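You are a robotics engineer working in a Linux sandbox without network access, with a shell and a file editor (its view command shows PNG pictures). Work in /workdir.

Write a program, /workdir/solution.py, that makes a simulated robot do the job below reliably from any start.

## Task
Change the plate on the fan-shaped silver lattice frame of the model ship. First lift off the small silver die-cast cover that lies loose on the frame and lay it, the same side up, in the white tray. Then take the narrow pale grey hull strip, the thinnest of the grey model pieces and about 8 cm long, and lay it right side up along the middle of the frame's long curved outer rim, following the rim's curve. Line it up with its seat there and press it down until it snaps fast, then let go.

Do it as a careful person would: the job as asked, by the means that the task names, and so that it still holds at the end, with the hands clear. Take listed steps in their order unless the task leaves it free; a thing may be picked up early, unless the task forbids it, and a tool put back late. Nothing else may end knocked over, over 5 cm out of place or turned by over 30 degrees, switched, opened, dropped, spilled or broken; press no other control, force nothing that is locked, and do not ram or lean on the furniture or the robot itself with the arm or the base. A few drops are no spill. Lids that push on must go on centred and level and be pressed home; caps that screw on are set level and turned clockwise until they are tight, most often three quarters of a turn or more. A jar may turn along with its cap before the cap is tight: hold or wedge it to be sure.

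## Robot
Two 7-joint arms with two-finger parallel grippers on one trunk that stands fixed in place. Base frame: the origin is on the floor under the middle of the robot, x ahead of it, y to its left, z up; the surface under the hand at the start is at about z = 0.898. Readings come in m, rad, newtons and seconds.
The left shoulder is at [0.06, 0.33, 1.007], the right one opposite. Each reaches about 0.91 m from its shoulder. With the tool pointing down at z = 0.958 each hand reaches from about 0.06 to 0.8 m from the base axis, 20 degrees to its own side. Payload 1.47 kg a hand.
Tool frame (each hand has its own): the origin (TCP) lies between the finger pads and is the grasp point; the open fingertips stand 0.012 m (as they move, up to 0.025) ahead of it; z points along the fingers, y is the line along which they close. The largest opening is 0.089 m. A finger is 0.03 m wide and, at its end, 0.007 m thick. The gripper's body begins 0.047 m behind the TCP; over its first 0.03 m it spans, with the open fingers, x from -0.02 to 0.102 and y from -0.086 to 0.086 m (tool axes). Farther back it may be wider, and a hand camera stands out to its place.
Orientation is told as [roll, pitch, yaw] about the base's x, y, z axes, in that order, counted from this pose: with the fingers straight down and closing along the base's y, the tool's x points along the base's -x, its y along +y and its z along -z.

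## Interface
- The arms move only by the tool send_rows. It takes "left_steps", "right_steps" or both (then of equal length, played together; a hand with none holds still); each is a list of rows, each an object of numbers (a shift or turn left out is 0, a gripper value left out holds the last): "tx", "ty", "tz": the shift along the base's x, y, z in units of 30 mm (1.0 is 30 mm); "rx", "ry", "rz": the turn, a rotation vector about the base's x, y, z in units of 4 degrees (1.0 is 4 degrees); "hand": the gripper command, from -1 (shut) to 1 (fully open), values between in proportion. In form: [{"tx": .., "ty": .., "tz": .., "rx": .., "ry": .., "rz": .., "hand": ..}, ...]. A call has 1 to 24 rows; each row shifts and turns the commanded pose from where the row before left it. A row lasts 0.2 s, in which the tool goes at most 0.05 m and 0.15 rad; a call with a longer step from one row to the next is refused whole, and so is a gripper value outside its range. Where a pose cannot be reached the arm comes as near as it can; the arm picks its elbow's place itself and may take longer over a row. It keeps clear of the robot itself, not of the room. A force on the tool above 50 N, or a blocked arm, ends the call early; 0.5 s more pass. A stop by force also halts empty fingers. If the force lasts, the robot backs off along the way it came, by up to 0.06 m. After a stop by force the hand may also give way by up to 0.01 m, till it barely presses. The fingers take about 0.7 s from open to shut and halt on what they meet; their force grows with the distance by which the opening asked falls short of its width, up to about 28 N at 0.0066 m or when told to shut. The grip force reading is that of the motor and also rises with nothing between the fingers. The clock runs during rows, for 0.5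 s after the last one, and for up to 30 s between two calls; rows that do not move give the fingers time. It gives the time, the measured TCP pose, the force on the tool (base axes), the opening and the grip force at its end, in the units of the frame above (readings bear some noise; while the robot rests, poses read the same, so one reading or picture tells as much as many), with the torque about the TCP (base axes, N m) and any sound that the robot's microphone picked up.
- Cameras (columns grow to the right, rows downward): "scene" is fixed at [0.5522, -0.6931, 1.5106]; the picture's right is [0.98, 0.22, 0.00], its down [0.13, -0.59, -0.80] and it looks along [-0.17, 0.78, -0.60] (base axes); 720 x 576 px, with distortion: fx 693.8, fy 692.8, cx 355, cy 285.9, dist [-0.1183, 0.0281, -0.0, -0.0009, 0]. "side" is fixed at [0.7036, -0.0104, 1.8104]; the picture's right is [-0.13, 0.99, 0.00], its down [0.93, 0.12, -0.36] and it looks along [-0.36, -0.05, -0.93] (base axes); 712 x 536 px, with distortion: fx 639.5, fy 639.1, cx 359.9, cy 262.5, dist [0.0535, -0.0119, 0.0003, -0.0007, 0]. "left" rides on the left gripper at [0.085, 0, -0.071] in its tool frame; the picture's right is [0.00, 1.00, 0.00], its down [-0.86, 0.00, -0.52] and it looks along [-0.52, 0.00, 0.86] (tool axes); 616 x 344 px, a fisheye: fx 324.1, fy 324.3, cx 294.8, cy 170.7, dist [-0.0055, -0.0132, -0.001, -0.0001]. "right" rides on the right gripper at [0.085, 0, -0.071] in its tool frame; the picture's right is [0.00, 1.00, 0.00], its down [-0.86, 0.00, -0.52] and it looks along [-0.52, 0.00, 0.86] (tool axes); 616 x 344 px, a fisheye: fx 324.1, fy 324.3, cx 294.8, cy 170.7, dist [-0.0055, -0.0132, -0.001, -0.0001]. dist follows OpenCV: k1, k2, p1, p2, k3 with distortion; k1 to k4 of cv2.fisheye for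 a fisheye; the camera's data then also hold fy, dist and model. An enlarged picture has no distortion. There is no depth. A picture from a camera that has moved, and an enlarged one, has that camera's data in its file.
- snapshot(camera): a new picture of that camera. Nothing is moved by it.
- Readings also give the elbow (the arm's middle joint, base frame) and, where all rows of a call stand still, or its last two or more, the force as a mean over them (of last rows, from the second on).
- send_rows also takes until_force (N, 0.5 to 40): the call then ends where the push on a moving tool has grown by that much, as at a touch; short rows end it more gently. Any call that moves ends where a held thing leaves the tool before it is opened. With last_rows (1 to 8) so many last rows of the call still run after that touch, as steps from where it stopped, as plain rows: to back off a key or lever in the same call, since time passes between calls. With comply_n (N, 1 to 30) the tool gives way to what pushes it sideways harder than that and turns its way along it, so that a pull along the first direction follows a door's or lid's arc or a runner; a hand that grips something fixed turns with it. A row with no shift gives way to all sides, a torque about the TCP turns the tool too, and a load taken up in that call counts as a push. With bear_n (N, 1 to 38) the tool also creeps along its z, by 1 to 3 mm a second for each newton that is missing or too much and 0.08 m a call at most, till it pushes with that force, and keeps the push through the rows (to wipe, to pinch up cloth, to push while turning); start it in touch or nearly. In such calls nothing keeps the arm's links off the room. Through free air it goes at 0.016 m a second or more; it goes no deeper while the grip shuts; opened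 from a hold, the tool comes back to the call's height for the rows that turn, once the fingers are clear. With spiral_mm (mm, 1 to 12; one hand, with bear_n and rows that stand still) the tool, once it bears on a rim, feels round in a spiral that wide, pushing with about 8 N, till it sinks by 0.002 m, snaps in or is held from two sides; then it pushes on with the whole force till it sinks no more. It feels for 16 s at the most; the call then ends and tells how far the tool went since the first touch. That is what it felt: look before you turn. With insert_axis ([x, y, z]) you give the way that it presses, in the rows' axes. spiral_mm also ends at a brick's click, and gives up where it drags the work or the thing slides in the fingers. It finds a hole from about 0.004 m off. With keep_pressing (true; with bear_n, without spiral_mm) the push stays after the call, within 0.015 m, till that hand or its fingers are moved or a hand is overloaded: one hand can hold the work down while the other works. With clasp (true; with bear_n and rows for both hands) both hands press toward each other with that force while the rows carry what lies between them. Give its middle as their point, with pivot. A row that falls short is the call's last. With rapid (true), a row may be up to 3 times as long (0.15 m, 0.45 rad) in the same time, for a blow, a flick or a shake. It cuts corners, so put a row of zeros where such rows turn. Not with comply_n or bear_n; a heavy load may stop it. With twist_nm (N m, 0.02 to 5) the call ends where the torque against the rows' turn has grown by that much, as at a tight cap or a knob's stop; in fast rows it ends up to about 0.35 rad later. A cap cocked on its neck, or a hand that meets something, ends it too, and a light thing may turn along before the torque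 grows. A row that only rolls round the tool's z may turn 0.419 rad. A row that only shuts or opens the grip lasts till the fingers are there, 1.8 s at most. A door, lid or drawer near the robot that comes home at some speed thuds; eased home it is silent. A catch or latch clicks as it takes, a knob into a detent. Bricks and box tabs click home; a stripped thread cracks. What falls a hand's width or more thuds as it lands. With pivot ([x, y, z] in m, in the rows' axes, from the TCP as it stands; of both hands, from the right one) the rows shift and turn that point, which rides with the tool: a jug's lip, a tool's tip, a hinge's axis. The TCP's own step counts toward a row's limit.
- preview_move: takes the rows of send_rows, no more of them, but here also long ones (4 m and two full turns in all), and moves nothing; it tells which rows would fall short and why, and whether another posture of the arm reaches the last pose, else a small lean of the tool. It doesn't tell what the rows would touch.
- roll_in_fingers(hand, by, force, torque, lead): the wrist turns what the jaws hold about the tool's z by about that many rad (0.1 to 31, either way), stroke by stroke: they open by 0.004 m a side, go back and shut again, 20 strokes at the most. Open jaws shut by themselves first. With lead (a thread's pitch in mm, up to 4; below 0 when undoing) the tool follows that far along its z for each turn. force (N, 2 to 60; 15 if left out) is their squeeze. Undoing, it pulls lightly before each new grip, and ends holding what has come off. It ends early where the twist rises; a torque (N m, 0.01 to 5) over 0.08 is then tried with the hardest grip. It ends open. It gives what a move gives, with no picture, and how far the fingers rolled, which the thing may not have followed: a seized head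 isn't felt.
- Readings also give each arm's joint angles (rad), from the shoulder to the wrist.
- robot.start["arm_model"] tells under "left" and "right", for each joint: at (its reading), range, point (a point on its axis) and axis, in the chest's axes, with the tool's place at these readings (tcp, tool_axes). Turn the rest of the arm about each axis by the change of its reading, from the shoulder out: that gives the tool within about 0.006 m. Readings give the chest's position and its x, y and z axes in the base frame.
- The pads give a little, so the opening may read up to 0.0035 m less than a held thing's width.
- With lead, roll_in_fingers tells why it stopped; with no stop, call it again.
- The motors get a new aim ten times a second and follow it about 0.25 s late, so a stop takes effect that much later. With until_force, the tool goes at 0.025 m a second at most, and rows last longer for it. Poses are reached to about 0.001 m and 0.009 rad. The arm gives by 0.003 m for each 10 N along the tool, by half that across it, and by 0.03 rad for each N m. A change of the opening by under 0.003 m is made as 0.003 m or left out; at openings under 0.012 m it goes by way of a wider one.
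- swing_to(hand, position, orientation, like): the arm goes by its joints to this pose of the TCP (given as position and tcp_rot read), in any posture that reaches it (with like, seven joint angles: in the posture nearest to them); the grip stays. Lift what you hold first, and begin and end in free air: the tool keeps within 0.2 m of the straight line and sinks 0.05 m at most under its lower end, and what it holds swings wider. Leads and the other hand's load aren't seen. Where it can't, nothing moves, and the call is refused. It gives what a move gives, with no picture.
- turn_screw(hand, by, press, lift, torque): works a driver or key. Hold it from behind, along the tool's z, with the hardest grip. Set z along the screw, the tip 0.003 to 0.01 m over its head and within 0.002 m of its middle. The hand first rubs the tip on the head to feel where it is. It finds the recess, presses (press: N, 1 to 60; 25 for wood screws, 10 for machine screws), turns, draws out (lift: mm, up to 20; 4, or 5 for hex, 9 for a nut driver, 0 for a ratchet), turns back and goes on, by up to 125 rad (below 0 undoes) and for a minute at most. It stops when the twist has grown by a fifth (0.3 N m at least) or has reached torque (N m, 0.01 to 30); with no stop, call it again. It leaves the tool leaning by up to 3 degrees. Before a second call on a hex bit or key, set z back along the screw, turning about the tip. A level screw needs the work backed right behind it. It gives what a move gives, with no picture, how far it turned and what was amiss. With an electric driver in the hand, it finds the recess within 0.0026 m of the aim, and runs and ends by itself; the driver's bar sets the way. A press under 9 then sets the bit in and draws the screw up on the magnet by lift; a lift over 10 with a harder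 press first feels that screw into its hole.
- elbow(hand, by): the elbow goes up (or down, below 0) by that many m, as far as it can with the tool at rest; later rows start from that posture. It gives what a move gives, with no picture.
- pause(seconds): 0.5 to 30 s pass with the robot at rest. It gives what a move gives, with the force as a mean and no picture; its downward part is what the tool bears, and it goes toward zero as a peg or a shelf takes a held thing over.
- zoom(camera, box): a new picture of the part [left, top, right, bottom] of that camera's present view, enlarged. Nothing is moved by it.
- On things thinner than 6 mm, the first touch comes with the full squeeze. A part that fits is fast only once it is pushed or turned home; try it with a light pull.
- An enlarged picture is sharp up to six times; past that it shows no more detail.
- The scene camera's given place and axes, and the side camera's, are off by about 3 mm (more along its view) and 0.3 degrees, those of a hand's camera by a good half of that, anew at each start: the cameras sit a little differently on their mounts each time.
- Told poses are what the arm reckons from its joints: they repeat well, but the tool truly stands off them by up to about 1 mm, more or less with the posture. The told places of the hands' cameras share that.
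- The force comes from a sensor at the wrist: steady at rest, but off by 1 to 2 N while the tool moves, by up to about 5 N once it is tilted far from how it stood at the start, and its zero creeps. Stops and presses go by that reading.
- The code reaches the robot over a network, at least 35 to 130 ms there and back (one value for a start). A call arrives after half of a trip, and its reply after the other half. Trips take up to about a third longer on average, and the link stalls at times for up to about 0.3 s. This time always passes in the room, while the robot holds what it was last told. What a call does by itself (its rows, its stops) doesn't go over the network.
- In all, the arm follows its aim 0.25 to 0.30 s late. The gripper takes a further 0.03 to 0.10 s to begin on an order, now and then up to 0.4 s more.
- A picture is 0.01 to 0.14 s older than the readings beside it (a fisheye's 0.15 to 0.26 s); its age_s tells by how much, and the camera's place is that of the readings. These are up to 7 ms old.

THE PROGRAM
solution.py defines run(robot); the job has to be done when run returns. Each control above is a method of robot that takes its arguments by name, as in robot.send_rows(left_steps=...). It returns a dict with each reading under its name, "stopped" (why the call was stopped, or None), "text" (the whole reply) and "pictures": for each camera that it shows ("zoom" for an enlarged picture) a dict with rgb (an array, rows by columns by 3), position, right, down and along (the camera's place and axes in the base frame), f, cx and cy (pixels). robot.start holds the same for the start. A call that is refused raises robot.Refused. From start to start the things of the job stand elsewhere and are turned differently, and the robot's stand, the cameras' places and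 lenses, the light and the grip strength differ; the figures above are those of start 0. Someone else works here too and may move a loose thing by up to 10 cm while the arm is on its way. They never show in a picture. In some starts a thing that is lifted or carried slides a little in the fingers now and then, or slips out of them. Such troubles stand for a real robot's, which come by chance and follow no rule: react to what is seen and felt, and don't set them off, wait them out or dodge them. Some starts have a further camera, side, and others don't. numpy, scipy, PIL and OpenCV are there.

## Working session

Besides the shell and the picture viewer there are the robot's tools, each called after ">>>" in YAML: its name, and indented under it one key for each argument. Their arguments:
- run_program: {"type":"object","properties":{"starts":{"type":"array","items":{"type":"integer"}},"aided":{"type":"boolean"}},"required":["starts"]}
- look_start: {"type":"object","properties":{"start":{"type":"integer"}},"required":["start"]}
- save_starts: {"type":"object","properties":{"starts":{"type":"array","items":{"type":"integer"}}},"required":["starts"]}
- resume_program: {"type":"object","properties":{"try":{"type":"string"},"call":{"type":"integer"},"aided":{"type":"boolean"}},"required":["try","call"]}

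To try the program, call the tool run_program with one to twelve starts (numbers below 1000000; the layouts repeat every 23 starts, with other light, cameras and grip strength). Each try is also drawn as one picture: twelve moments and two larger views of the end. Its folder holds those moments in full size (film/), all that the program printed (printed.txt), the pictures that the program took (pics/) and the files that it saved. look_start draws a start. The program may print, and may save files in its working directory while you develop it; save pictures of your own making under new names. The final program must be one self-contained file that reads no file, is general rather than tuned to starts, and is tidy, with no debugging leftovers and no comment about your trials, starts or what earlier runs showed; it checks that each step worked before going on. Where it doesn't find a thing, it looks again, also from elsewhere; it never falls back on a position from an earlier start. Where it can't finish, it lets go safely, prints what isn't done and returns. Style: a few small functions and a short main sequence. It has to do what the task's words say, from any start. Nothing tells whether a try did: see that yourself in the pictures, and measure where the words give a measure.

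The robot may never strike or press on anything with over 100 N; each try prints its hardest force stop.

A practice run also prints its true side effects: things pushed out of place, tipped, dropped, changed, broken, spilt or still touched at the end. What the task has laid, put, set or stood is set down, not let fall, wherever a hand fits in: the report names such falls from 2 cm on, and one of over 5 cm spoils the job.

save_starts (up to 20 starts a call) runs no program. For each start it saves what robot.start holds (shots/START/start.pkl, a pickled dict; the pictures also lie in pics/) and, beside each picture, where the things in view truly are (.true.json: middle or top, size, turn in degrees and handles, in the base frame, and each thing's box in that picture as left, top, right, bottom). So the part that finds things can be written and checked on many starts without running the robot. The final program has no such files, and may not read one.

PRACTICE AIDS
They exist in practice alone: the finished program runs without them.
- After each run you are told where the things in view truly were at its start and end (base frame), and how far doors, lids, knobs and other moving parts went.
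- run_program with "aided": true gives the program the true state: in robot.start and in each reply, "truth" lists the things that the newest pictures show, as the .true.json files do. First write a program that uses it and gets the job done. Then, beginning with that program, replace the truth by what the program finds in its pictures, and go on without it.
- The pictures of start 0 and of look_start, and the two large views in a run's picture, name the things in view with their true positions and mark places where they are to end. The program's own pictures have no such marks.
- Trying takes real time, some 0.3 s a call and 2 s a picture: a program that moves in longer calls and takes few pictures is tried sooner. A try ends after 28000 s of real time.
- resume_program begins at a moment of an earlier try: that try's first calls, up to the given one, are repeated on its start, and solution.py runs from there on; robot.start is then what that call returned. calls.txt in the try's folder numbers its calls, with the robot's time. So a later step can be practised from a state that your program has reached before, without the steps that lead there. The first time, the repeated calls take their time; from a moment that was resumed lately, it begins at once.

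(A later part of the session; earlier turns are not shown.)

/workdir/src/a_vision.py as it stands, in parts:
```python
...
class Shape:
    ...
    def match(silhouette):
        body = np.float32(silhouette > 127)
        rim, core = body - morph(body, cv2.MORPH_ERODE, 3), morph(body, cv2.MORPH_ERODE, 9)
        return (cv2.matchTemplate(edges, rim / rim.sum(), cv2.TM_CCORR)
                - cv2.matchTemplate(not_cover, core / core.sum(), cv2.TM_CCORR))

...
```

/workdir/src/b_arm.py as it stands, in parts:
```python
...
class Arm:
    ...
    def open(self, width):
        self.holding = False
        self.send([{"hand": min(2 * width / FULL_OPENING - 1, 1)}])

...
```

```bash
cd /workdir; cat > dev/slope.py <<'E'
import re,glob,sys
rows=[]
for p in sorted(glob.glob('/workdir/runs/08[678]_*/log.txt')):
    fits=[]
    for l in open(p):
        m=re.match(r'\s+findZ(g?) (strip|UPT) \((\S+) (\S+) (\S+) \| (\S+) (\S+) (\S+)\) (\S+)',l)
        if m: fits.append((m[1],m[2],float(m[5]),float(m[6]),float(m[7]),float(m[9])))
        m=re.match(r'##\s+(\d+) try(\d) \((\S+?),(\S+?),(\d+)\|(\S+?),(\d+)\) (under (\S+)|free)(.*)',l)
        if l.startswith('##'):
            if m and fits and int(m[5])>4:
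                f=max(fits[-2:],key=lambda f:f[5])
                rows.append((f[3],f[2]-898,f[0],f[1],int(m[5]),int(m[7]),m[9],m[10][:42],p[14:26],m[1]))
            fits=[]
rows.sort()
for r in rows: print('%5.1f z%4.1f %1s %-5s true z%d t%-3d under %-8s %s'%r[:8])
E
python3 dev/slope.py | cut -c1-88
```

```text
-14.4 z 8.5   strip true z9 t14  under -34..0    c -36 boss(-10,20) z8.6 op8.2 g22 up op
-14.4 z10.5   strip true z9 t18  under -11..-3   c -15 z9.0 op9.2 up MISSED
-14.1 z14.7 g UPT   true z9 t159 under -21..2    c -42 boss(10,21) z2.1 op6.3 g0 EMPTY
-14.0 z14.6   strip true z9 t18  under -10..-3   c -15 boss(23,-4) z9.3 op9.2 g19 up op9
-13.8 z15.0 g UPT   true z9 t159 under -21..1    c -27 boss(10,6) z10.4 op8.9 g20 up op8
-13.7 z13.7 g UPT   true z10 t164 under -36..0    c -39 ROOM frame moved 0
-13.3 z12.8 g UPT   true z9 t166 under -35..0    c -42 z-0.6 op16.6 MISSED
-13.0 z12.7 g strip true z8 t18  under -35..-5   c -27 boss(0,3) z8.5 op8.5 g19 up op8.5
-12.6 z13.7 g UPT   true z9 t165 under -35..-1   c -21 z9.4 op8.9 up HOME
-12.6 z11.4 g UPT   true z8 t167 under -12..-4   c -18 z9.9 op8.8 up MISSED
-11.7 z14.0   strip true z9 t17  under -13..-5   c -18 z8.3 op9.2 up MISSED
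-11.7 z 9.4 g strip true z7 t16  under -34..-14  c -42 ROOM frame moved 0
-11.5 z 7.5 g strip true z8 t12  under -20..-9   c -24 z9.0 op8.8 up HOME
-11.5 z11.5   UPT   true z9 t168 under -13..-1   c -9 z8.7 op8.9 g20 up op8.9 load-0.1 H
-11.4 z 9.7 g strip true z7 t18  under -22..-14  c -27 z10.7 op7.1 up MISSED
-11.3 z10.3 g strip true z9 t30  under -36..2    c -36 boss(-1,20) z9.0 op8.4 g20 up op8
-11.1 z 9.8 g strip true z7 t14  under -36..-15  c -3 boss(-4,-20) z9.0 op8.4 g20 up op8
-10.8 z 9.0   UPT   true z9 t167 under -11..-3   c -15 ROOM frame moved 0
-10.8 z10.5 g strip true z7 t18  under -27..36   c -27 boss(-20,7) z9.7 op7.5 g23 up op7
-10.8 z13.9   strip true z9 t18  under -13..-5   free 15 z0.5 op9.2 up HOME
-10.7 z 8.2   strip true z9 t18  under -12..-4   c -33 boss(-11,22) z8.2 op8.5 g20 up op
-10.6 z13.2 g UPT   true z7 t160 under -32..-9   c -27 z8.5 op8.8 up HOME
-10.1 z11.4 g UPT   true z6 t167 under -34..-16  c -27 z8.7 op8.4 up HOME
 -9.9 z11.6   strip true z9 t21  under -13..-3   c -18 boss(24,-10) z8.6 op9.4 g18 up op
 -9.9 z11.5 g strip true z8 t30  under -36..-6   c 0 boss(-3,-21) z8.7 op4.5 g18 LOST
 -9.6 z 5.5 g strip true z8 t168 under -19..-11  c -27 z8.3 op9.0 up HOME
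 -9.5 z12.0   strip true z9 t20  under -15..-6   c -15 z8.6 op9.4 g20 up op9.4 load0.4 L
 -9.5 z12.6 g strip true z7 t20  under -35..-12  c -27 z9.0 op8.3 g21 up op8.3 load0.6 L
 -9.4 z 8.2 g UPT   true z6 t169 under -26..-18  free 9 z-0.8 op9.7 up HOME
 -9.4 z 7.0 g strip true z8 t168 under -16..-9   free 12 z0.2 op9.4 up HOME
 -9.3 z 9.2   UPT   true z8 t169 under None      24 z-0.3 op8.8 g19 up op8.8 load0.0 HOM
 -9.2 z10.0 g UPT   true z6 t165 under -32..-20  c -27 z9.2 op8.6 up MISSED
 -9.1 z10.8 g UPT   true z8 t166 under -16..-6   c -12 boss(-14,-22) z9.4 op9.0 g18 up o
 -9.0 z 9.7 g strip true z9 t19  under -13..-6   c -21 z10.3 op8.8 up MISSED
 -9.0 z15.8   UPT   true z8 t162 under -19..-5   c -27 z9.1 op8.9 g19 up op8.9 load0.7 H
 -8.6 z15.0   UPT   true z8 t166 under -19..-7   c -27 z9.2 op8.9 g20 up op8.9 load0.0 H
 -8.4 z 7.2 g UPT   true z7 t170 under -34..-11  c -27 z9.4 op8.6 g22 up op8.6 load-0.1 
 -8.3 z 7.3   strip true z7 t13  under -30..36   c -9 ROOM frame moved 0
 -8.3 z12.6 g strip true z7 t15  under -36..-16  c -27 z8.8 op8.5 g22 up op8.5 load0.4 L
 -8.2 z 8.5 g UPT   true z9 t20  under -34..0    c -42 ROOM frame moved 15
 -7.4 z14.3 g strip true z10 t14  under -35..34   c -3 z10.3 op6.2 MISSED
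 -7.3 z 8.6 g UPT   true z7 t171 under -27..-18  c -27 ROOM frame moved 0
 -7.2 z12.0   strip true z7 t15  under -26..-17  c -6 boss(-18,-20) z9.5 op8.6 g20 up op
 -7.2 z 5.8 g strip true z7 t15  under -36..-17  c -27 z8.9 op8.5 g21 up op8.5 load0.3 L
 -7.1 z 8.1 g strip true z8 t12  under -21..-12  c -27 ROOM frame moved 0
 -7.1 z 8.3 g strip true z6 t13  under -36..-25  c -27 z8.3 op8.2 up HOME
 -7.0 z11.7 g strip true z7 t16  under -26..-18  c -27 z9.2 op8.6 up MISSED
 -6.9 z13.1 g strip true z8 t18  under -20..-9   free 24 z-0.6 op8.8 up HOME
 -6.9 z 8.3   strip true z7 t14  under -24..-15  c -6 z8.6 op8.6 up MISSED
 -6.3 z12.0 g strip true z7 t18  under -25..-17  c -27 ROOM frame moved 0
 -5.8 z10.8 g strip true z7 t21  under -33..-22  c -27 ROOM frame moved 0
 -5.3 z 8.4 g UPT   true z9 t166 under -4..2     c -3 ROOM frame moved 0
 -5.3 z15.6 g strip true z9 t27  under -36..-2   c -24 z12.7 op3.0 MISSED
 -5.2 z11.5 g UPT   true z9 t165 under -34..2    c -39 ROOM frame moved 0
 -4.7 z10.6   strip true z5 t15  under -         free 0 z-0.4 op10.0 up HOME
 -4.6 z 9.5 g strip true z6 t15  under -30..34   c -27 z9.3 op8.0 g21 up op8.0 load0.5 L
 -3.9 z14.9 g strip true z9 t22  under -17..0    c -24 ROOM frame moved 0
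 -3.8 z 9.0 g strip true z6 t17  under -29..34   c -39 z9.2 op8.0 g20 up op8.0 load0.2 L
 -3.8 z12.3 g UPT   true z10 t175 under -36..1    c -27 ROOM frame moved 15
 -3.7 z12.5 g UPT   true z10 t175 under -36..2    c -27 z-0.4 op20.0 MISSED
 -3.5 z 8.8 g UPT   true z9 t167 under -7..0     free 21 z0.7 op9.6 up HOME
 -3.1 z12.5   strip true z9 t12  under -35..10   c -27 z8.8 op0.0 g0 EMPTY
 -2.8 z12.7 g strip true z9 t12  under -17..0    c -24 z9.6 op5.2 MISSED
 -2.5 z14.6 g strip true z10 t14  under -36..32   c -12 z11.4 op5.9 MISSED
 -2.4 z12.7 g strip true z9 t12  under -3..5     c -21 boss(-12,20) z8.7 op10.7 g0 EMPTY
 -2.3 z11.8   strip true z9 t12  under -5..4     c 18 boss(-16,-22) z9.1 op9.2 g19 up op
 -2.2 z13.2 g strip true z10 t14  under -27..36   c -27 z9.1 op4.0 g5 EMPTY
 -2.2 z12.7 g strip true z9 t12  under -35..15   c 6 z9.2 op8.8 g18 up op8.8 load0.2 HOM
 -2.1 z12.8 g strip true z10 t14  under -32..33   c -27 z9.1 op2.3 g5 EMPTY
 -1.9 z 9.8 g strip true z6 t16  under -34..34   c -27 z8.8 op8.0 g21 up op8.0 load1.0 L
 -1.5 z11.7 g strip true z10 t0   under -33..23   c -18 z9.0 op9.6 up MISSED
 -1.3 z14.4 g strip true z10 t14  under -30..32   c -9 z10.6 op5.1 MISSED
 -1.3 z15.1 g strip true z10 t14  under -29..32   c 3 z10.3 op6.2 MISSED
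 -1.2 z17.1 g strip true z9 t12  under 0..8      c 21 boss(-14,-20) z9.1 op9.2 g20 up op
 -1.2 z11.9 g strip true z10 t9   under -36..33   c 27 ROOM frame moved 0
 -1.1 z13.4 g strip true z10 t9   under None      -3 z0.5 op9.2 g19 up op9.5 load0.3 LOS
 -1.1 z14.2 g UPT   true z11 t157 under -18..35   c 9 boss(6,-21) z8.7 op9.6 g18 up op9.
 -1.0 z 9.3   strip true z10 t2   under -24..20   c 12 z8.1 op9.7 up HOME
 -1.0 z12.1   strip true z9 t12  under -4..3     c 0 z8.8 op9.0 up HOME
 -0.9 z10.1   strip true z10 t3   under -36..36   c 3 ROOM frame moved 2
 -0.9 z11.2   UPT   true z10 t178 under -7..35    c -18 boss(-21,6) z10.2 op6.6 g22 up o
 -0.8 z 2.9 g UPT   true z11 t166 under -35..35   c -6 boss(-3,2) z8.7 op8.5 g18 up op8.
 -0.8 z14.8 g strip true z10 t14  under -36..33   c 27 z11.5 op5.5 MISSED
 -0.7 z11.3   UPT   true z10 t178 under -6..34    c 6 boss(-11,9) z10.9 op5.9 g1 EMPTY
 -0.7 z 3.7 g UPT   true z10 t138 under -30..36   c -27 z8.6 op9.0 g20 up op8.6 load0.2 
 -0.6 z12.3   strip true z12 t0   under -35..28   c -36 ROOM frame moved 27
 -0.6 z12.6   strip true z12 t0   under -36..36   c -12 ROOM frame moved 28
 -0.6 z12.1   strip true z12 t0   under -35..36   c 6 z9.4 op9.7 up HOME
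 -0.6 z13.6   UPT   true z10 t177 under -32..27   c -21 ROOM frame moved 2
 -0.5 z10.5   UPT   true z10 t178 under -1..6     free -24 z1.1 op9.0 up HOME
 -0.5 z13.6   UPT   true z10 t178 under -2..6     c 3 z8.5 op9.2 up HOME
 -0.5 z12.3   strip true z12 t0   under -36..36   c 36 z0.3 op17.9 MISSED
 -0.4 z11.2 g UPT   true z10 t177 under -36..35   c -24 z9.4 op7.0 g18 up op6.6 load0.6 
 -0.4 z12.5   strip true z12 t0   under -34..35   c -36 z0.0 op18.3 MISSED
 -0.4 z12.6   strip true z12 t0   under -34..34   c 0 ROOM frame moved 21
 -0.3 z12.4 g UPT   true z10 t175 under -35..33   c -27 z8.5 op8.4 up HOME
 -0.2 z15.2 g strip true z10 t14  under -30..32   c 21 z11.0 op5.5 MISSED
 -0.1 z 6.7 g strip true z8 t15  under -8..0     c -12 boss(20,-11) z10.1 op9.2 g18 up o
 -0.0 z 8.6 g strip true z7 t11  under 11..30    c 27 z8.7 op8.9 g19 up op8.9 load-0.3 H
 -0.0 z 9.8 g UPT   true z10 t177 under -19..36   c -18 boss(23,21) z9.4 op7.1 g21 up op
  0.1 z12.0 g UPT   true z10 t177 under -24..31   c -24 ROOM frame moved 0
  0.1 z11.7 g UPT   true z10 t178 under -21..6    c -12 ROOM frame moved 0
  0.1 z14.7 g strip true z10 t14  under -36..31   c 6 z10.9 op5.5 MISSED
  0.1 z 9.8 g strip true z10 t5   under 21..33    c 27 z8.4 op9.0 g19 up op9.0 load-0.2 
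  0.3 z12.3   strip true z11 t9   under -34..35   c -12 z8.9 op5.1 MISSED
  0.4 z13.9 g strip true z9 t12  under -7..0     c -12 z9.8 op5.6 MISSED
  0.4 z11.0   strip true z9 t10  under -25..29   c -27 z9.4 op5.9 MISSED
  0.4 z11.7 g UPT   true z10 t177 under -33..14   c 3 z8.6 op9.2 up HOME
  0.6 z 9.0 g UPT   true z10 t176 under -32..35   c 15 z9.0 op9.2 g19 up op9.2 load-0.1 
  0.7 z11.3   strip true z9 t10  under -29..36   c 27 ROOM frame moved 2
  0.8 z 9.1 g strip true z10 t1   under -6..25    c 42 boss(-7,-20) z8.9 op8.0 g22 up op
  0.8 z12.8 g strip true z9 t12  under -6..0     c -6 z10.6 op4.4 MISSED
  0.8 z10.2   UPT   true z10 t178 under -6..2     c 3 z9.1 op9.2 g21 up op8.8 load0.6 LO
  0.9 z13.9 g strip true z10 t9   under -2..32    c 36 ROOM frame moved 0
  0.9 z14.0 g strip true z9 t12  under -7..0     c -24 z10.1 op5.6 MISSED
  1.0 z11.3 g UPT   true z10 t176 under -36..36   c 27 z8.5 op8.0 g20 up op8.5 load0.0 H
  1.1 z10.2   UPT   true z10 t176 under -36..31   c -27 z9.0 op8.4 g19 up op8.4 load0.6 
  1.1 z13.3   strip true z9 t12  under -8..0     c -39 z7.8 op5.6 MISSED
  1.1 z13.3 g strip true z9 t12  under -6..0     c -6 z10.0 op6.4 MISSED
  1.1 z11.5 g UPT   true z10 t176 under -35..36   c 24 z8.6 op6.7 g23 LOST
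  1.2 z14.2   strip true z9 t12  under -7..35    c -36 z8.4 op5.6 MISSED
  1.2 z14.0   strip true z9 t12  under -7..0     c -42 z8.2 op6.0 MISSED
  1.5 z14.1 g strip true z10 t15  under -31..32   c 27 ROOM frame moved 0
  1.6 z12.0   strip true z9 t12  under -5..3     c 3 z8.4 op9.7 g18 up op9.7 load0.4 HOM
  1.6 z12.7   strip true z10 t8   under -14..34   c 27 ROOM frame moved 0
  1.7 z12.1   strip true z10 t14  under -27..36   c 27 ROOM frame moved 1
  1.8 z15.7   strip true z9 t12  under -5..1     c 24 z0.4 op9.2 up HOME
  1.9 z 7.2 g strip true z8 t19  under -3..7     c 3 boss(13,21) z8.7 op9.2 g20 up op9.2
  2.0 z11.9 g UPT   true z10 t178 under -7..27    c 24 z8.5 op8.0 up HOME
  2.8 z13.5 g strip true z9 t9   under -5..17    c -3 z8.6 op9.2 g18 up op9.2 load0.4 HO
  3.1 z14.7 g strip true z10 t13  under -11..34   c 18 ROOM frame moved 7
  3.5 z 7.8 g UPT   true z11 t169 under -17..35   c 24 z8.8 op6.8 up HOME
  3.6 z 6.5 g UPT   true z9 t160 under 5..35     c 0 boss(5,21) z9.2 op8.3 g21 up op8.3 
  3.7 z10.3 g strip true z6 t14  under 24..33    c 27 z8.9 op8.0 up HOME
  3.9 z14.6   strip true z10 t13  under -11..35   c 15 z-0.2 op12.0 MISSED
  4.3 z10.5 g strip true z6 t15  under 23..31    c 27 ROOM frame moved 0
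  5.0 z-2.0 g UPT   true z10 t30  under 22..35    c 27 z9.0 op8.4 up HOME
  5.7 z 4.3 g UPT   true z11 t166 under -35..36   c 6 ROOM frame moved 1
  5.9 z10.2   UPT   true z11 t173 under -2..36    c 39 boss(-2,-21) z8.5 op7.5 g22 up op
  6.3 z12.8 g strip true z9 t24  under -3..16    c 36 boss(12,-20) z8.7 op8.8 g21 up op8
  6.4 z13.7   strip true z8 t20  under 3..14     c 6 z9.1 op9.2 g19 up op9.2 load0.5 HOM
  6.9 z13.4 g UPT   true z7 t164 under 17..28    c 27 ROOM frame moved 0
  6.9 z12.7 g UPT   true z7 t156 under 15..35    free -24 z-0.7 op9.2 up HOME
  7.0 z11.4 g strip true z7 t16  under 8..16     free -12 z-0.2 op9.7 up HOME
  7.8 z11.3 g UPT   true z7 t168 under -35..36   c 15 z8.4 op6.0 MISSED
  8.0 z10.6 g strip true z8 t16  under 7..15     c 24 ROOM frame moved 0
  8.0 z10.2 g strip true z6 t9   under 16..32    c 27 z8.5 op8.4 up HOME
  8.0 z15.1 g UPT   true z8 t162 under -34..22   c 27 z8.5 op9.2 up HOME
  8.1 z16.6 g strip true z9 t19  under 2..11     c 9 z8.9 op9.2 g19 up op9.2 load0.4 HOM
  8.3 z10.9 g UPT   true z7 t168 under -35..31   c -21 ROOM frame moved 0
  9.0 z13.3 g strip true z6 t20  under 17..34    c 27 ROOM frame moved 0
  9.2 z15.7   strip true z8 t17  under None      -18 z0.8 op9.2 g21 up op9.2 load0.3 HOM
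  9.2 z11.6 g strip true z6 t18  under 20..32    c 27 ROOM frame moved 0
  9.3 z 9.5 g UPT   true z8 t169 under 13..24    c 3 boss(12,20) z9.2 op7.9 g19 up op7.9
  9.8 z11.8   strip true z9 t16  under 0..9      c 6 boss(21,-20) z9.0 op9.2 g18 up op9.
 10.0 z 8.1   UPT   true z8 t168 under 13..21    c 27 z8.3 op8.6 up HOME
 10.5 z 7.1   UPT   true z8 t168 under 12..19    c 27 ROOM frame moved 0
 11.8 z 5.0 g UPT   true z10 t165 under 1..27     c 27 z9.2 op8.8 g20 up op8.8 load0.5 H
 11.8 z 6.0   UPT   true z8 t168 under 9..36     c 39 boss(7,-20) z8.5 op8.2 g22 up op8.
 12.4 z13.1   UPT   true z10 t165 under 5..14     c 15 z9.3 op9.2 g20 up op9.2 load0.7 H
 13.7 z 9.8   UPT   true z10 t164 under None      -18 z0.4 op9.4 g18 up op9.4 load1.2 HO
```

```bash
cd /workdir && ls && wc -l src/*.py && cat src/c_task.py
```

```text
__pycache__
build.sh
dev
m0.png
m1.png
mont.py
pics
runs
shots
solution.py
src
src_v1
src_v2
src_v3
src_v4
src_v5
src_v6
src_v7
src_v8
src_v9
start0
summ.py
t.py
  291 src/a_vision.py
  223 src/b_arm.py
  390 src/c_task.py
  904 src/main.py
 1808 total


# ---------------------------------------------------------------- the cover

def spot_cover(bench, arm, tray, place, height, aside=(0, 0)):
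    """Looks down on a place from this height. Returns the cover's pose near it, or None."""
    arm.hover(shifted(*aside) @ place, height)
    return find_cover(bench.look(arm.side), bench.confirm(arm.side, TRAY, tray)[0], place)


def locate_cover(bench, arm, tray, place):
    """Looks for the cover from over a place and, failing that, from round about it."""
    arm.rise(TABLE_Z + 0.085)
    arm.open(FULL_OPENING)
    for aside in ((0, 0), (0.08, 0), (-0.08, 0), (0, 0.08), (0, -0.08)):
        cover = spot_cover(bench, arm, tray, place, 0.16, aside)
        if cover is not None:
            return cover
    raise Unfinished("the cover is nowhere to be seen")


def lies_in_tray(cover, tray):
    ends = np.array([(cover @ shifted(y=end))[:3, 3] for end in (-40 * MM, 40 * MM)])
    return inside_tray(tray, ends).min() > 6 * MM


def pick_cover(bench, arm, tray, cover):
    """Checks the cover's place from close by and grips it by its long sides, over the frame's bars if that will do.

    If it lies on the table so near the frame that a finger can't get down, it is drawn away for the next attempt.
    """
    arm.open(42 * MM)
    cover = spot_cover(bench, arm, tray, arm.grip_pose(cover), 0.09)
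    if cover is None:
        raise Missed
    hand = arm.leaning(at_height(arm.grip_pose(cover), TABLE_Z + TRAY.height + FINGER_LENGTH + 4 * MM))
    arm.move(at_height(hand, hand[2, 3] + 20 * MM))
    for floor in (FRAME.height, -10 * MM):
        arm.touch_down(hand, tips_z=TABLE_Z + floor)
        arm.rise(arm.z + 3.5 * MM)
        if arm.grip(COVER_WIDTH, 7 * MM):
            return
        arm.open(42 * MM)
    if FRAME.height < arm.tips[2] - TABLE_Z < TRAY.height:
        arm.drag(cover, (tray - cover)[:3, 3])
    raise Missed


def lay_in_tray(bench, arm, tray):
    """Carries the cover low up to the tray, takes it over the wall end first and sets it on the floor.

    If the tray has gone meanwhile, it puts the cover back.
    """
    low, high, way = arm.z + 14 * MM, max(arm.z + 25 * MM, OVER_TRAY_Z), (arm.pose - tray)[:3, 3]
    clear = (TRAY.polygons[0].max(axis=0) + 54 * MM) / np.abs(way[:2] @ tray[:2, :2])
    end_first = arm.grip_pose(tray if clear.argmin() else tray @ QUARTER_TURN)
    if clear.min() < 1:
        arm.rise(low, 7 * MM)
        arm.move(arm.leaning(at_height(shifted(*way * clear.min()) @ end_first, low)), 20 * MM)
    arm.rise(high, 8 * MM)
    arm.move(arm.leaning(at_height(end_first, high)), 25 * MM)
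    tray, there = bench.confirm(arm.side, TRAY, tray)
    if not there:
        return arm.set_down(arm.taken_at)
    arm.touch_down(arm.leaning(at_height(arm.grip_pose(tray), high)), 40 * MM)
    arm.let_go()


def move_cover(bench):
    place = bench.locate(FRAME) @ shifted(x=-0.07)
    for _ in range(12):
        tray = bench.locate(TRAY)
        arm = bench.nearer_arm(place, tray)
        cover = locate_cover(bench, arm, tray, arm.grip_pose(place))
        if lies_in_tray(cover, tray):
            return
        try:
            pick_cover(bench, arm, tray, cover)
            lay_in_tray(bench, arm, tray)
        except Missed:
            arm.let_go()
        place = arm.pose @ QUARTER_TURN
    raise Unfinished("it kept getting away from the fingers")


# ---------------------------------------------------------------- the strip

def spot_strip(bench, camera, place, reach, margin=0.0):
    """Takes a closer look round a place. Returns the strip's pose and outline within reach of it, or None."""
    for view, needed in strip_views(bench.zoom(camera, place)):
        found, score = best(((level(pose), shape), score) for shape in (STRIP, UPTURNED)
                            for pose, score in candidates(view, shape, place[:2, 3], 0.075, tilt=0.1)
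                            if distance(pose, place) < reach)
        if score > needed + margin:
            return found
    return None


def seen_from(strip, frame, points=FRAME.points):
    """Points of the frame (by default, along its bars' edges), across and along the strip from its middle."""
    return (points @ frame[:3, :3].T + frame[:3, 3] - (strip @ MIDDLE)[:3, 3]) @ strip[:3, :2]


def toward_frame(strip, frame):
    """The way across the strip, 1 or -1, in which the nearest bar lies."""
    return np.sign(min(seen_from(strip, frame), key=np.linalg.norm)[0])


def search_table(bench, last):
    """The strip's pose if it lies alone on the bare table, or None.

    Standing on its edge it can't be told by its outline; then it will do that two cameras show a line there.
    """
    lines = sorted(((line, camera) for camera in bench.cameras for line in lone_lines(bench.look(camera))),
                   key=lambda pair: distance(pair[0], last))
    for line, camera in lines:
        if found := spot_strip(bench, camera, line, 25 * MM, margin=0.1):
            return found[0]
    return next((a for a, _ in lines if sum(distance(a, b) < 20 * MM for b, _ in lines) > 1), None)


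def search_frame(bench, frame, last):
    """The strip's pose if it lies on or by the frame, or None. Far from its last place it has to show more clearly."""
    for centre, radius, margin in ((last, 0.15, 0.0), (frame @ shifted(x=-0.08), 0.22, 0.1)):
        places = [(needed - score, place, camera) for camera in bench.cameras
                  for view, needed in strip_views(bench.look(camera))
                  for place, score in candidates(view, STRIP, centre[:2, 3], radius)
                  if np.any(np.all(np.abs(seen_from(place, frame)) < (40 * MM, 70 * MM), axis=1))]
        for _, place, camera in sorted(places, key=lambda entry: entry[0])[:6]:
            if found := spot_strip(bench, camera, place, 50 * MM, margin):
                return found[0]
    return None


def search_strip(bench, frame, last):
    """Searches the bare table and the frame only, so that no hand is led among the other things."""
    strip = search_table(bench, last)
    return search_frame(bench, frame, last) if strip is None else strip


def find_again(bench, arm, frame, home):
    """Finds the strip after a hand left it. Out of sight, it may hang from a fingertip, so these dab the table."""
    last = arm.pose
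    if (strip := search_strip(bench, frame, last)) is not None:
        return strip
    arm.open(24 * MM)
    with suppress(Missed):
        arm.touch_down(at_height(arm.grip_pose(home), TABLE_Z + FINGER_LENGTH + 25 * MM), 20 * MM)
    arm.let_go()
    frame = bench.locate(FRAME)
    return bench.locate(STRIP, lambda: search_strip(bench, frame, last))


def topple(arm, strip, frame):
    """Fells the strip where it stands on its edge: the shut fingertips brush it from the side away from the frame."""
    arm.open(0)
    for aside, height in ((22, 25), (22, 6), (0, 6), (0, 60)):
        hand = arm.grip_pose(strip @ shifted(x=-toward_frame(strip, frame) * aside * MM))
        arm.move(at_height(hand, TABLE_Z + FINGER_LENGTH + height * MM), 8 * MM)


def inspect_strip(bench, arm, strip, frame):
    """Checks the strip's place from close by. Returns its pose, its outline and the frame's pose."""
    hand = arm.grip_pose(strip, yaw_of(frame) - yaw_of(strip))
    arm.open(24 * MM)
    for height in (0.058, 0.11):
        arm.hover(hand, height)
        if found := spot_strip(bench, arm.side, strip, 25 * MM):
            return *found, bench.confirm(arm.side, FRAME, frame)[0]
    for line in lone_lines(bench.look(arm.side)):
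        if distance(line, strip) < 25 * MM:
            topple(arm, line, frame)
    raise Missed


def supports(strip, frame):
    """The places along the strip at which it rests on the frame."""
    return [along for across, along in seen_from(strip, frame) if abs(across) < 3 * MM and abs(along) < 37 * MM]


def gap(points, along):
    """How near these points come, across or along the strip, to a place on it."""
    return np.abs(points - (0, along)).max(axis=1).min()


def free_spots(strip, frame, aside=0.0):
    """The places along the strip at which the fingers can get down between the bars, if it lay so far aside."""
    bars, room = seen_from(strip, frame) - (aside, 0), 19.5 * MM if supports(strip, frame) else 26 * MM
    return [along for along in np.arange(-24, 25, 3) * MM if gap(bars, along) > room]


def raised_spot(strip, frame):
    """The place along the strip where it is raised and where the fingers can stand on plain bars beside it."""
    bars, bosses, under = seen_from(strip, frame), seen_from(strip, frame, BOSSES), supports(strip, frame) or [0]

    def cost(along):
        on_bar = np.all(np.abs(np.abs(bars - (0, along)) - (12.5 * MM, 0)) < (3.5 * MM, 14 * MM), axis=1).any()
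        faults = gap(bosses, along) < 19.5 * MM, not on_bar, np.abs(under - along).min() > 14 * MM
        return abs(along - np.clip(2 * np.median(under), -27 * MM, 27 * MM)) + np.dot(faults, (30, 40, 40)) * MM

    return min(np.arange(-42, 43, 3) * MM, key=cost)


def straddle(arm, strip, frame):
    """Lowers the fingers on either side of the strip as far as they go. Returns their place along it."""
    along = min(free_spots(strip, frame), key=abs, default=raised_spot(strip, frame))
    hand = arm.grip_pose(strip @ MIDDLE @ shifted(y=along), yaw_of(frame) - yaw_of(strip))
    arm.open(19 * MM)
    arm.touch_down(at_height(hand, TABLE_Z + FINGER_LENGTH + 20 * MM))
    return along


def pick_strip(arm, strip, frame):
    """Grips the strip by its long edges and raises it a little. Tells whether it is held level and by its middle."""
    unloaded, along = arm.load, straddle(arm, strip, frame)
    arm.send([{"tz": -0.6 * MM / 0.03}])
    if not arm.grip(STRIP_WIDTH, 3.7 * MM):
        raise Missed
    deep = arm.tips[2] < TABLE_Z + 2 * MM and arm.opening > STRIP_WIDTH - 2 * MM
    arm.rise(arm.z + 19 * MM, 4 * MM)
    if arm.load > unloaded + 1.7:       # the frame comes up with it
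        arm.set_down(arm.taken_at)
        raise Missed
    return deep and along == 0 and not supports(strip, frame)


def make_room(arm, strip, frame):
    """Shoves the strip over the bars to the middle of a cell or, if it lies on the table, slides the frame away."""
    across = strip[:3, 0]
    if supports(strip, frame):
        aside = min((x for x in np.arange(-27, 28, 3) * MM if free_spots(strip, frame, x)), default=9 * MM,
                    key=lambda x: abs(x) + 0.3 * x * across @ frame[:3, 0])
        straddle(arm, strip, frame)
        arm.move(shifted(*(aside + np.sign(aside) * 7 * MM) * across) @ arm.pose, 2 * MM)
    else:
        spoke = arm.grip_pose(frame @ shifted(x=-82 * MM) @ QUARTER_TURN)
        arm.open(19 * MM)
        arm.touch_down(at_height(spoke, TABLE_Z + FINGER_LENGTH + 30 * MM), 20 * MM, TABLE_Z + 3 * MM)
        if arm.grip(7.5 * MM, 3.7 * MM):
            arm.move(shifted(*toward_frame(strip, frame) * 22 * MM * across) @ arm.pose, 3 * MM)
    arm.let_go()


def pitched(place, along, height, degrees):
    """The hand's pose, pitched with its camera up, with the fingers' lower corner so many mm along and over a place."""
    corner = at_height(place, TABLE_Z + height * MM) @ shifted(x=along * MM)
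    return corner @ turned((0, np.radians(degrees), 0)) @ shifted(x=-15 * MM, z=FINGER_LENGTH)


def prop_on_spoke(arm, frame, side, held):
    """Props the upturned strip on the frame's outermost spoke on one side, its pointed end jutting out and up.

    Returns its place, with x pointing to that end.
    """
    between = frame @ shifted(x=-RADII[-1] * MM) @ turned((0, 0, side * np.radians(22.5))) @ shifted(x=180 * MM)
    rest = level(between @ turned((0, 0, side * np.pi / 2)) @ shifted(x=14 * MM))
    arm.set_down(pose_at(rest[:3, 3], yaw_of(rest) - np.pi / 2 - yaw_of(held)))
    return rest


def turn_over(arm, rest, place):
    """Takes the resting strip deep between the fingers, swings it end over end and draws it flat at a place."""
    arm.park()
    arm.open(20 * MM)
    arm.move(pitched(rest, 22, 60, 66))
    arm.move(pitched(rest, 22, 5, 66), 8 * MM)
    if not arm.grip(8.5 * MM, 3 * MM):
        raise Missed
    arm.move(pitched(rest, 22, 15, 66), 4 * MM)
    arm.move(pitched(place, 30, 15, 66), 20 * MM)
    swing = [(30, 15 - a / 7 + 64 * np.sin(np.radians(a)), 66 - a) for a in range(8, 113, 8)]
    draw = [*np.linspace(swing[-1], (-25, 24, -28), 9)[1:], (-27, 21, -28), (-30, 17, -28)]
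    arm.follow([pitched(place, *way) for way in swing + draw])
    arm.let_go()


def sight_seat(bench, arm, frame, held):
    """Holds the strip over a dark cell beside its seat, and measures it and the seat's holes in one picture.

    Returns the frame's pose and the hand's pose that puts the pegs over the holes, or None twice.
    """
    for _ in range(4):
        view = level(frame @ shifted(x=-31 * MM) @ SEAT @ np.linalg.inv(held))
        arm.move(at_height(view, CARRY_Z), 20 * MM)
        seen, there = bench.confirm(arm.side, FRAME, frame)
        if there and distance(seen, frame) < 6 * MM:
            picture = bench.zoom(arm.side, arm.pose @ held)
            holes, holes_share = fit(picture, HOLES, level(seen) @ SEAT, 2 * MM, lift=2 * MM)
            over_holes = arm.z - arm.taken_at[2, 3] + STRIP.height - HOLES.height
            strip, strip_share = fit(picture, STRIP, at_height(arm.pose @ held, holes[2, 3] + over_holes), 6 * MM)
            if holes_share > 0.6 and strip_share > 0.4:
                return seen, level(holes @ np.linalg.inv(strip) @ arm.pose)
        frame = seen if there else bench.search(FRAME)
        if frame is None:
            break
    return None, None


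def strip_on_seat(bench, arm, frame):
    """Whether the hand's camera shows the strip lying where its seat is."""
    frame, _ = fit(bench.look(arm.side), FRAME, frame, 12 * MM, lift=2 * MM, tilt=0.005)
    seat = frame @ SEAT @ shifted(z=1.5 * MM)
    strip, share = fit(bench.zoom(arm.side, seat), STRIP, seat, 2 * MM)
    return share > 0.3 and distance(strip, seat) < 3 * MM


def work_in(arm):
    """Presses ever harder till it snaps, easing the work to and fro so that the pegs find the holes' middle."""
    touched, inward = arm.tips, (arm.shoulder - arm.pose[:3, 3])[:2] / arm.stretch(arm.pose)
    for force in (12, 18, 25, 32):
        for way in (inward, -inward):
            tx, ty = way * 1.2 * MM / 0.03
            for _ in range(force // 2):
                if arm.send([{"tx": tx, "ty": ty}, {}, {}], bear_n=force) or arm.snapped:
                    return
                if (arm.tips - touched)[:2] @ way > 1 * MM:
                    break


def press_home(arm, above):
    """Presses on the strip with the shut fingertips, and clears the camera's view again."""
    arm.open(0)
    arm.touch_down(above, 15 * MM, TABLE_Z + 5 * MM)
    work_in(arm)
    arm.rise(TABLE_Z + 0.085)
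    arm.open(24 * MM)


def seat_strip(bench, arm, frame, held):
    """Lays the held strip with its pegs in their holes and presses it home. Tells whether it sits fast."""
    frame, goal = sight_seat(bench, arm, frame, held)
    if goal is None:
        arm.set_down(arm.taken_at)
        return False
    above = at_height(goal, arm.taken_at[2, 3] + HOLES.height + 6 * MM)
    arm.touch_down(above, tips_z=TABLE_Z + 5 * MM)
    arm.let_go()
    presses = 0
    while (in_place := strip_on_seat(bench, arm, frame)) and not arm.snapped and presses < 4:
        press_home(arm, above)
        presses += 1
    return in_place and arm.snapped


def mount_strip(bench):
    """Each round takes the strip as it lies: back from the frame to the table, over if upturned, else to its seat."""
    frame, arm, missed, shoves = bench.locate(FRAME), None, False, 0
    strip = home = bench.locate(STRIP, lambda: search_strip(bench, frame, frame))
    for _ in range(40):
        if arm:
            strip, frame = find_again(bench, arm, frame, home), bench.locate(FRAME)
        arm = bench.nearer_arm(strip, frame, home)
        try:
            strip, shape, beside = inspect_strip(bench, arm, strip, frame)
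            if shoves < 2 and not free_spots(strip, beside) and (missed or not supports(strip, beside)):
                missed, shoves = False, shoves + 1
                make_room(arm, strip, beside)
                continue
            missed = True
            square = pick_strip(arm, strip, beside)
            missed, held = False, np.linalg.inv(arm.taken_at) @ strip
            if not square:
                arm.set_down(arm.grip_pose(home))
            elif shape is UPTURNED:
                side = np.sign((home - frame)[:3, 3] @ frame[:3, 1])
                rest = prop_on_spoke(arm, frame, side, held)
                arm = bench.nearer_arm(home)
                turn_over(arm, rest, pose_at(home[:3, 3], yaw_of(frame) + side * np.pi / 2))
            elif seat_strip(bench, arm, frame, held):
                return
        except Missed:
            arm.let_go()
            arm.open(FULL_OPENING)
            arm.hover(level(arm.pose), 0.12)
        if arm.snapped:
            break
    raise Unfinished("it is not seen to sit fast in its seat")


def run(robot):
    bench = Bench(robot)
    steps = [(move_cover, "laying the cover in the tray"), (mount_strip, "snapping the strip onto the rim")]
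    try:
        while steps:
            steps[0][0](bench)
            steps.pop(0)
    except (Unfinished, robot.Refused) as trouble:
        print(f"Not done: {' and '.join(name for _, name in steps)} ({trouble}).")
    for arm in bench.arms:
        arm.park()
```

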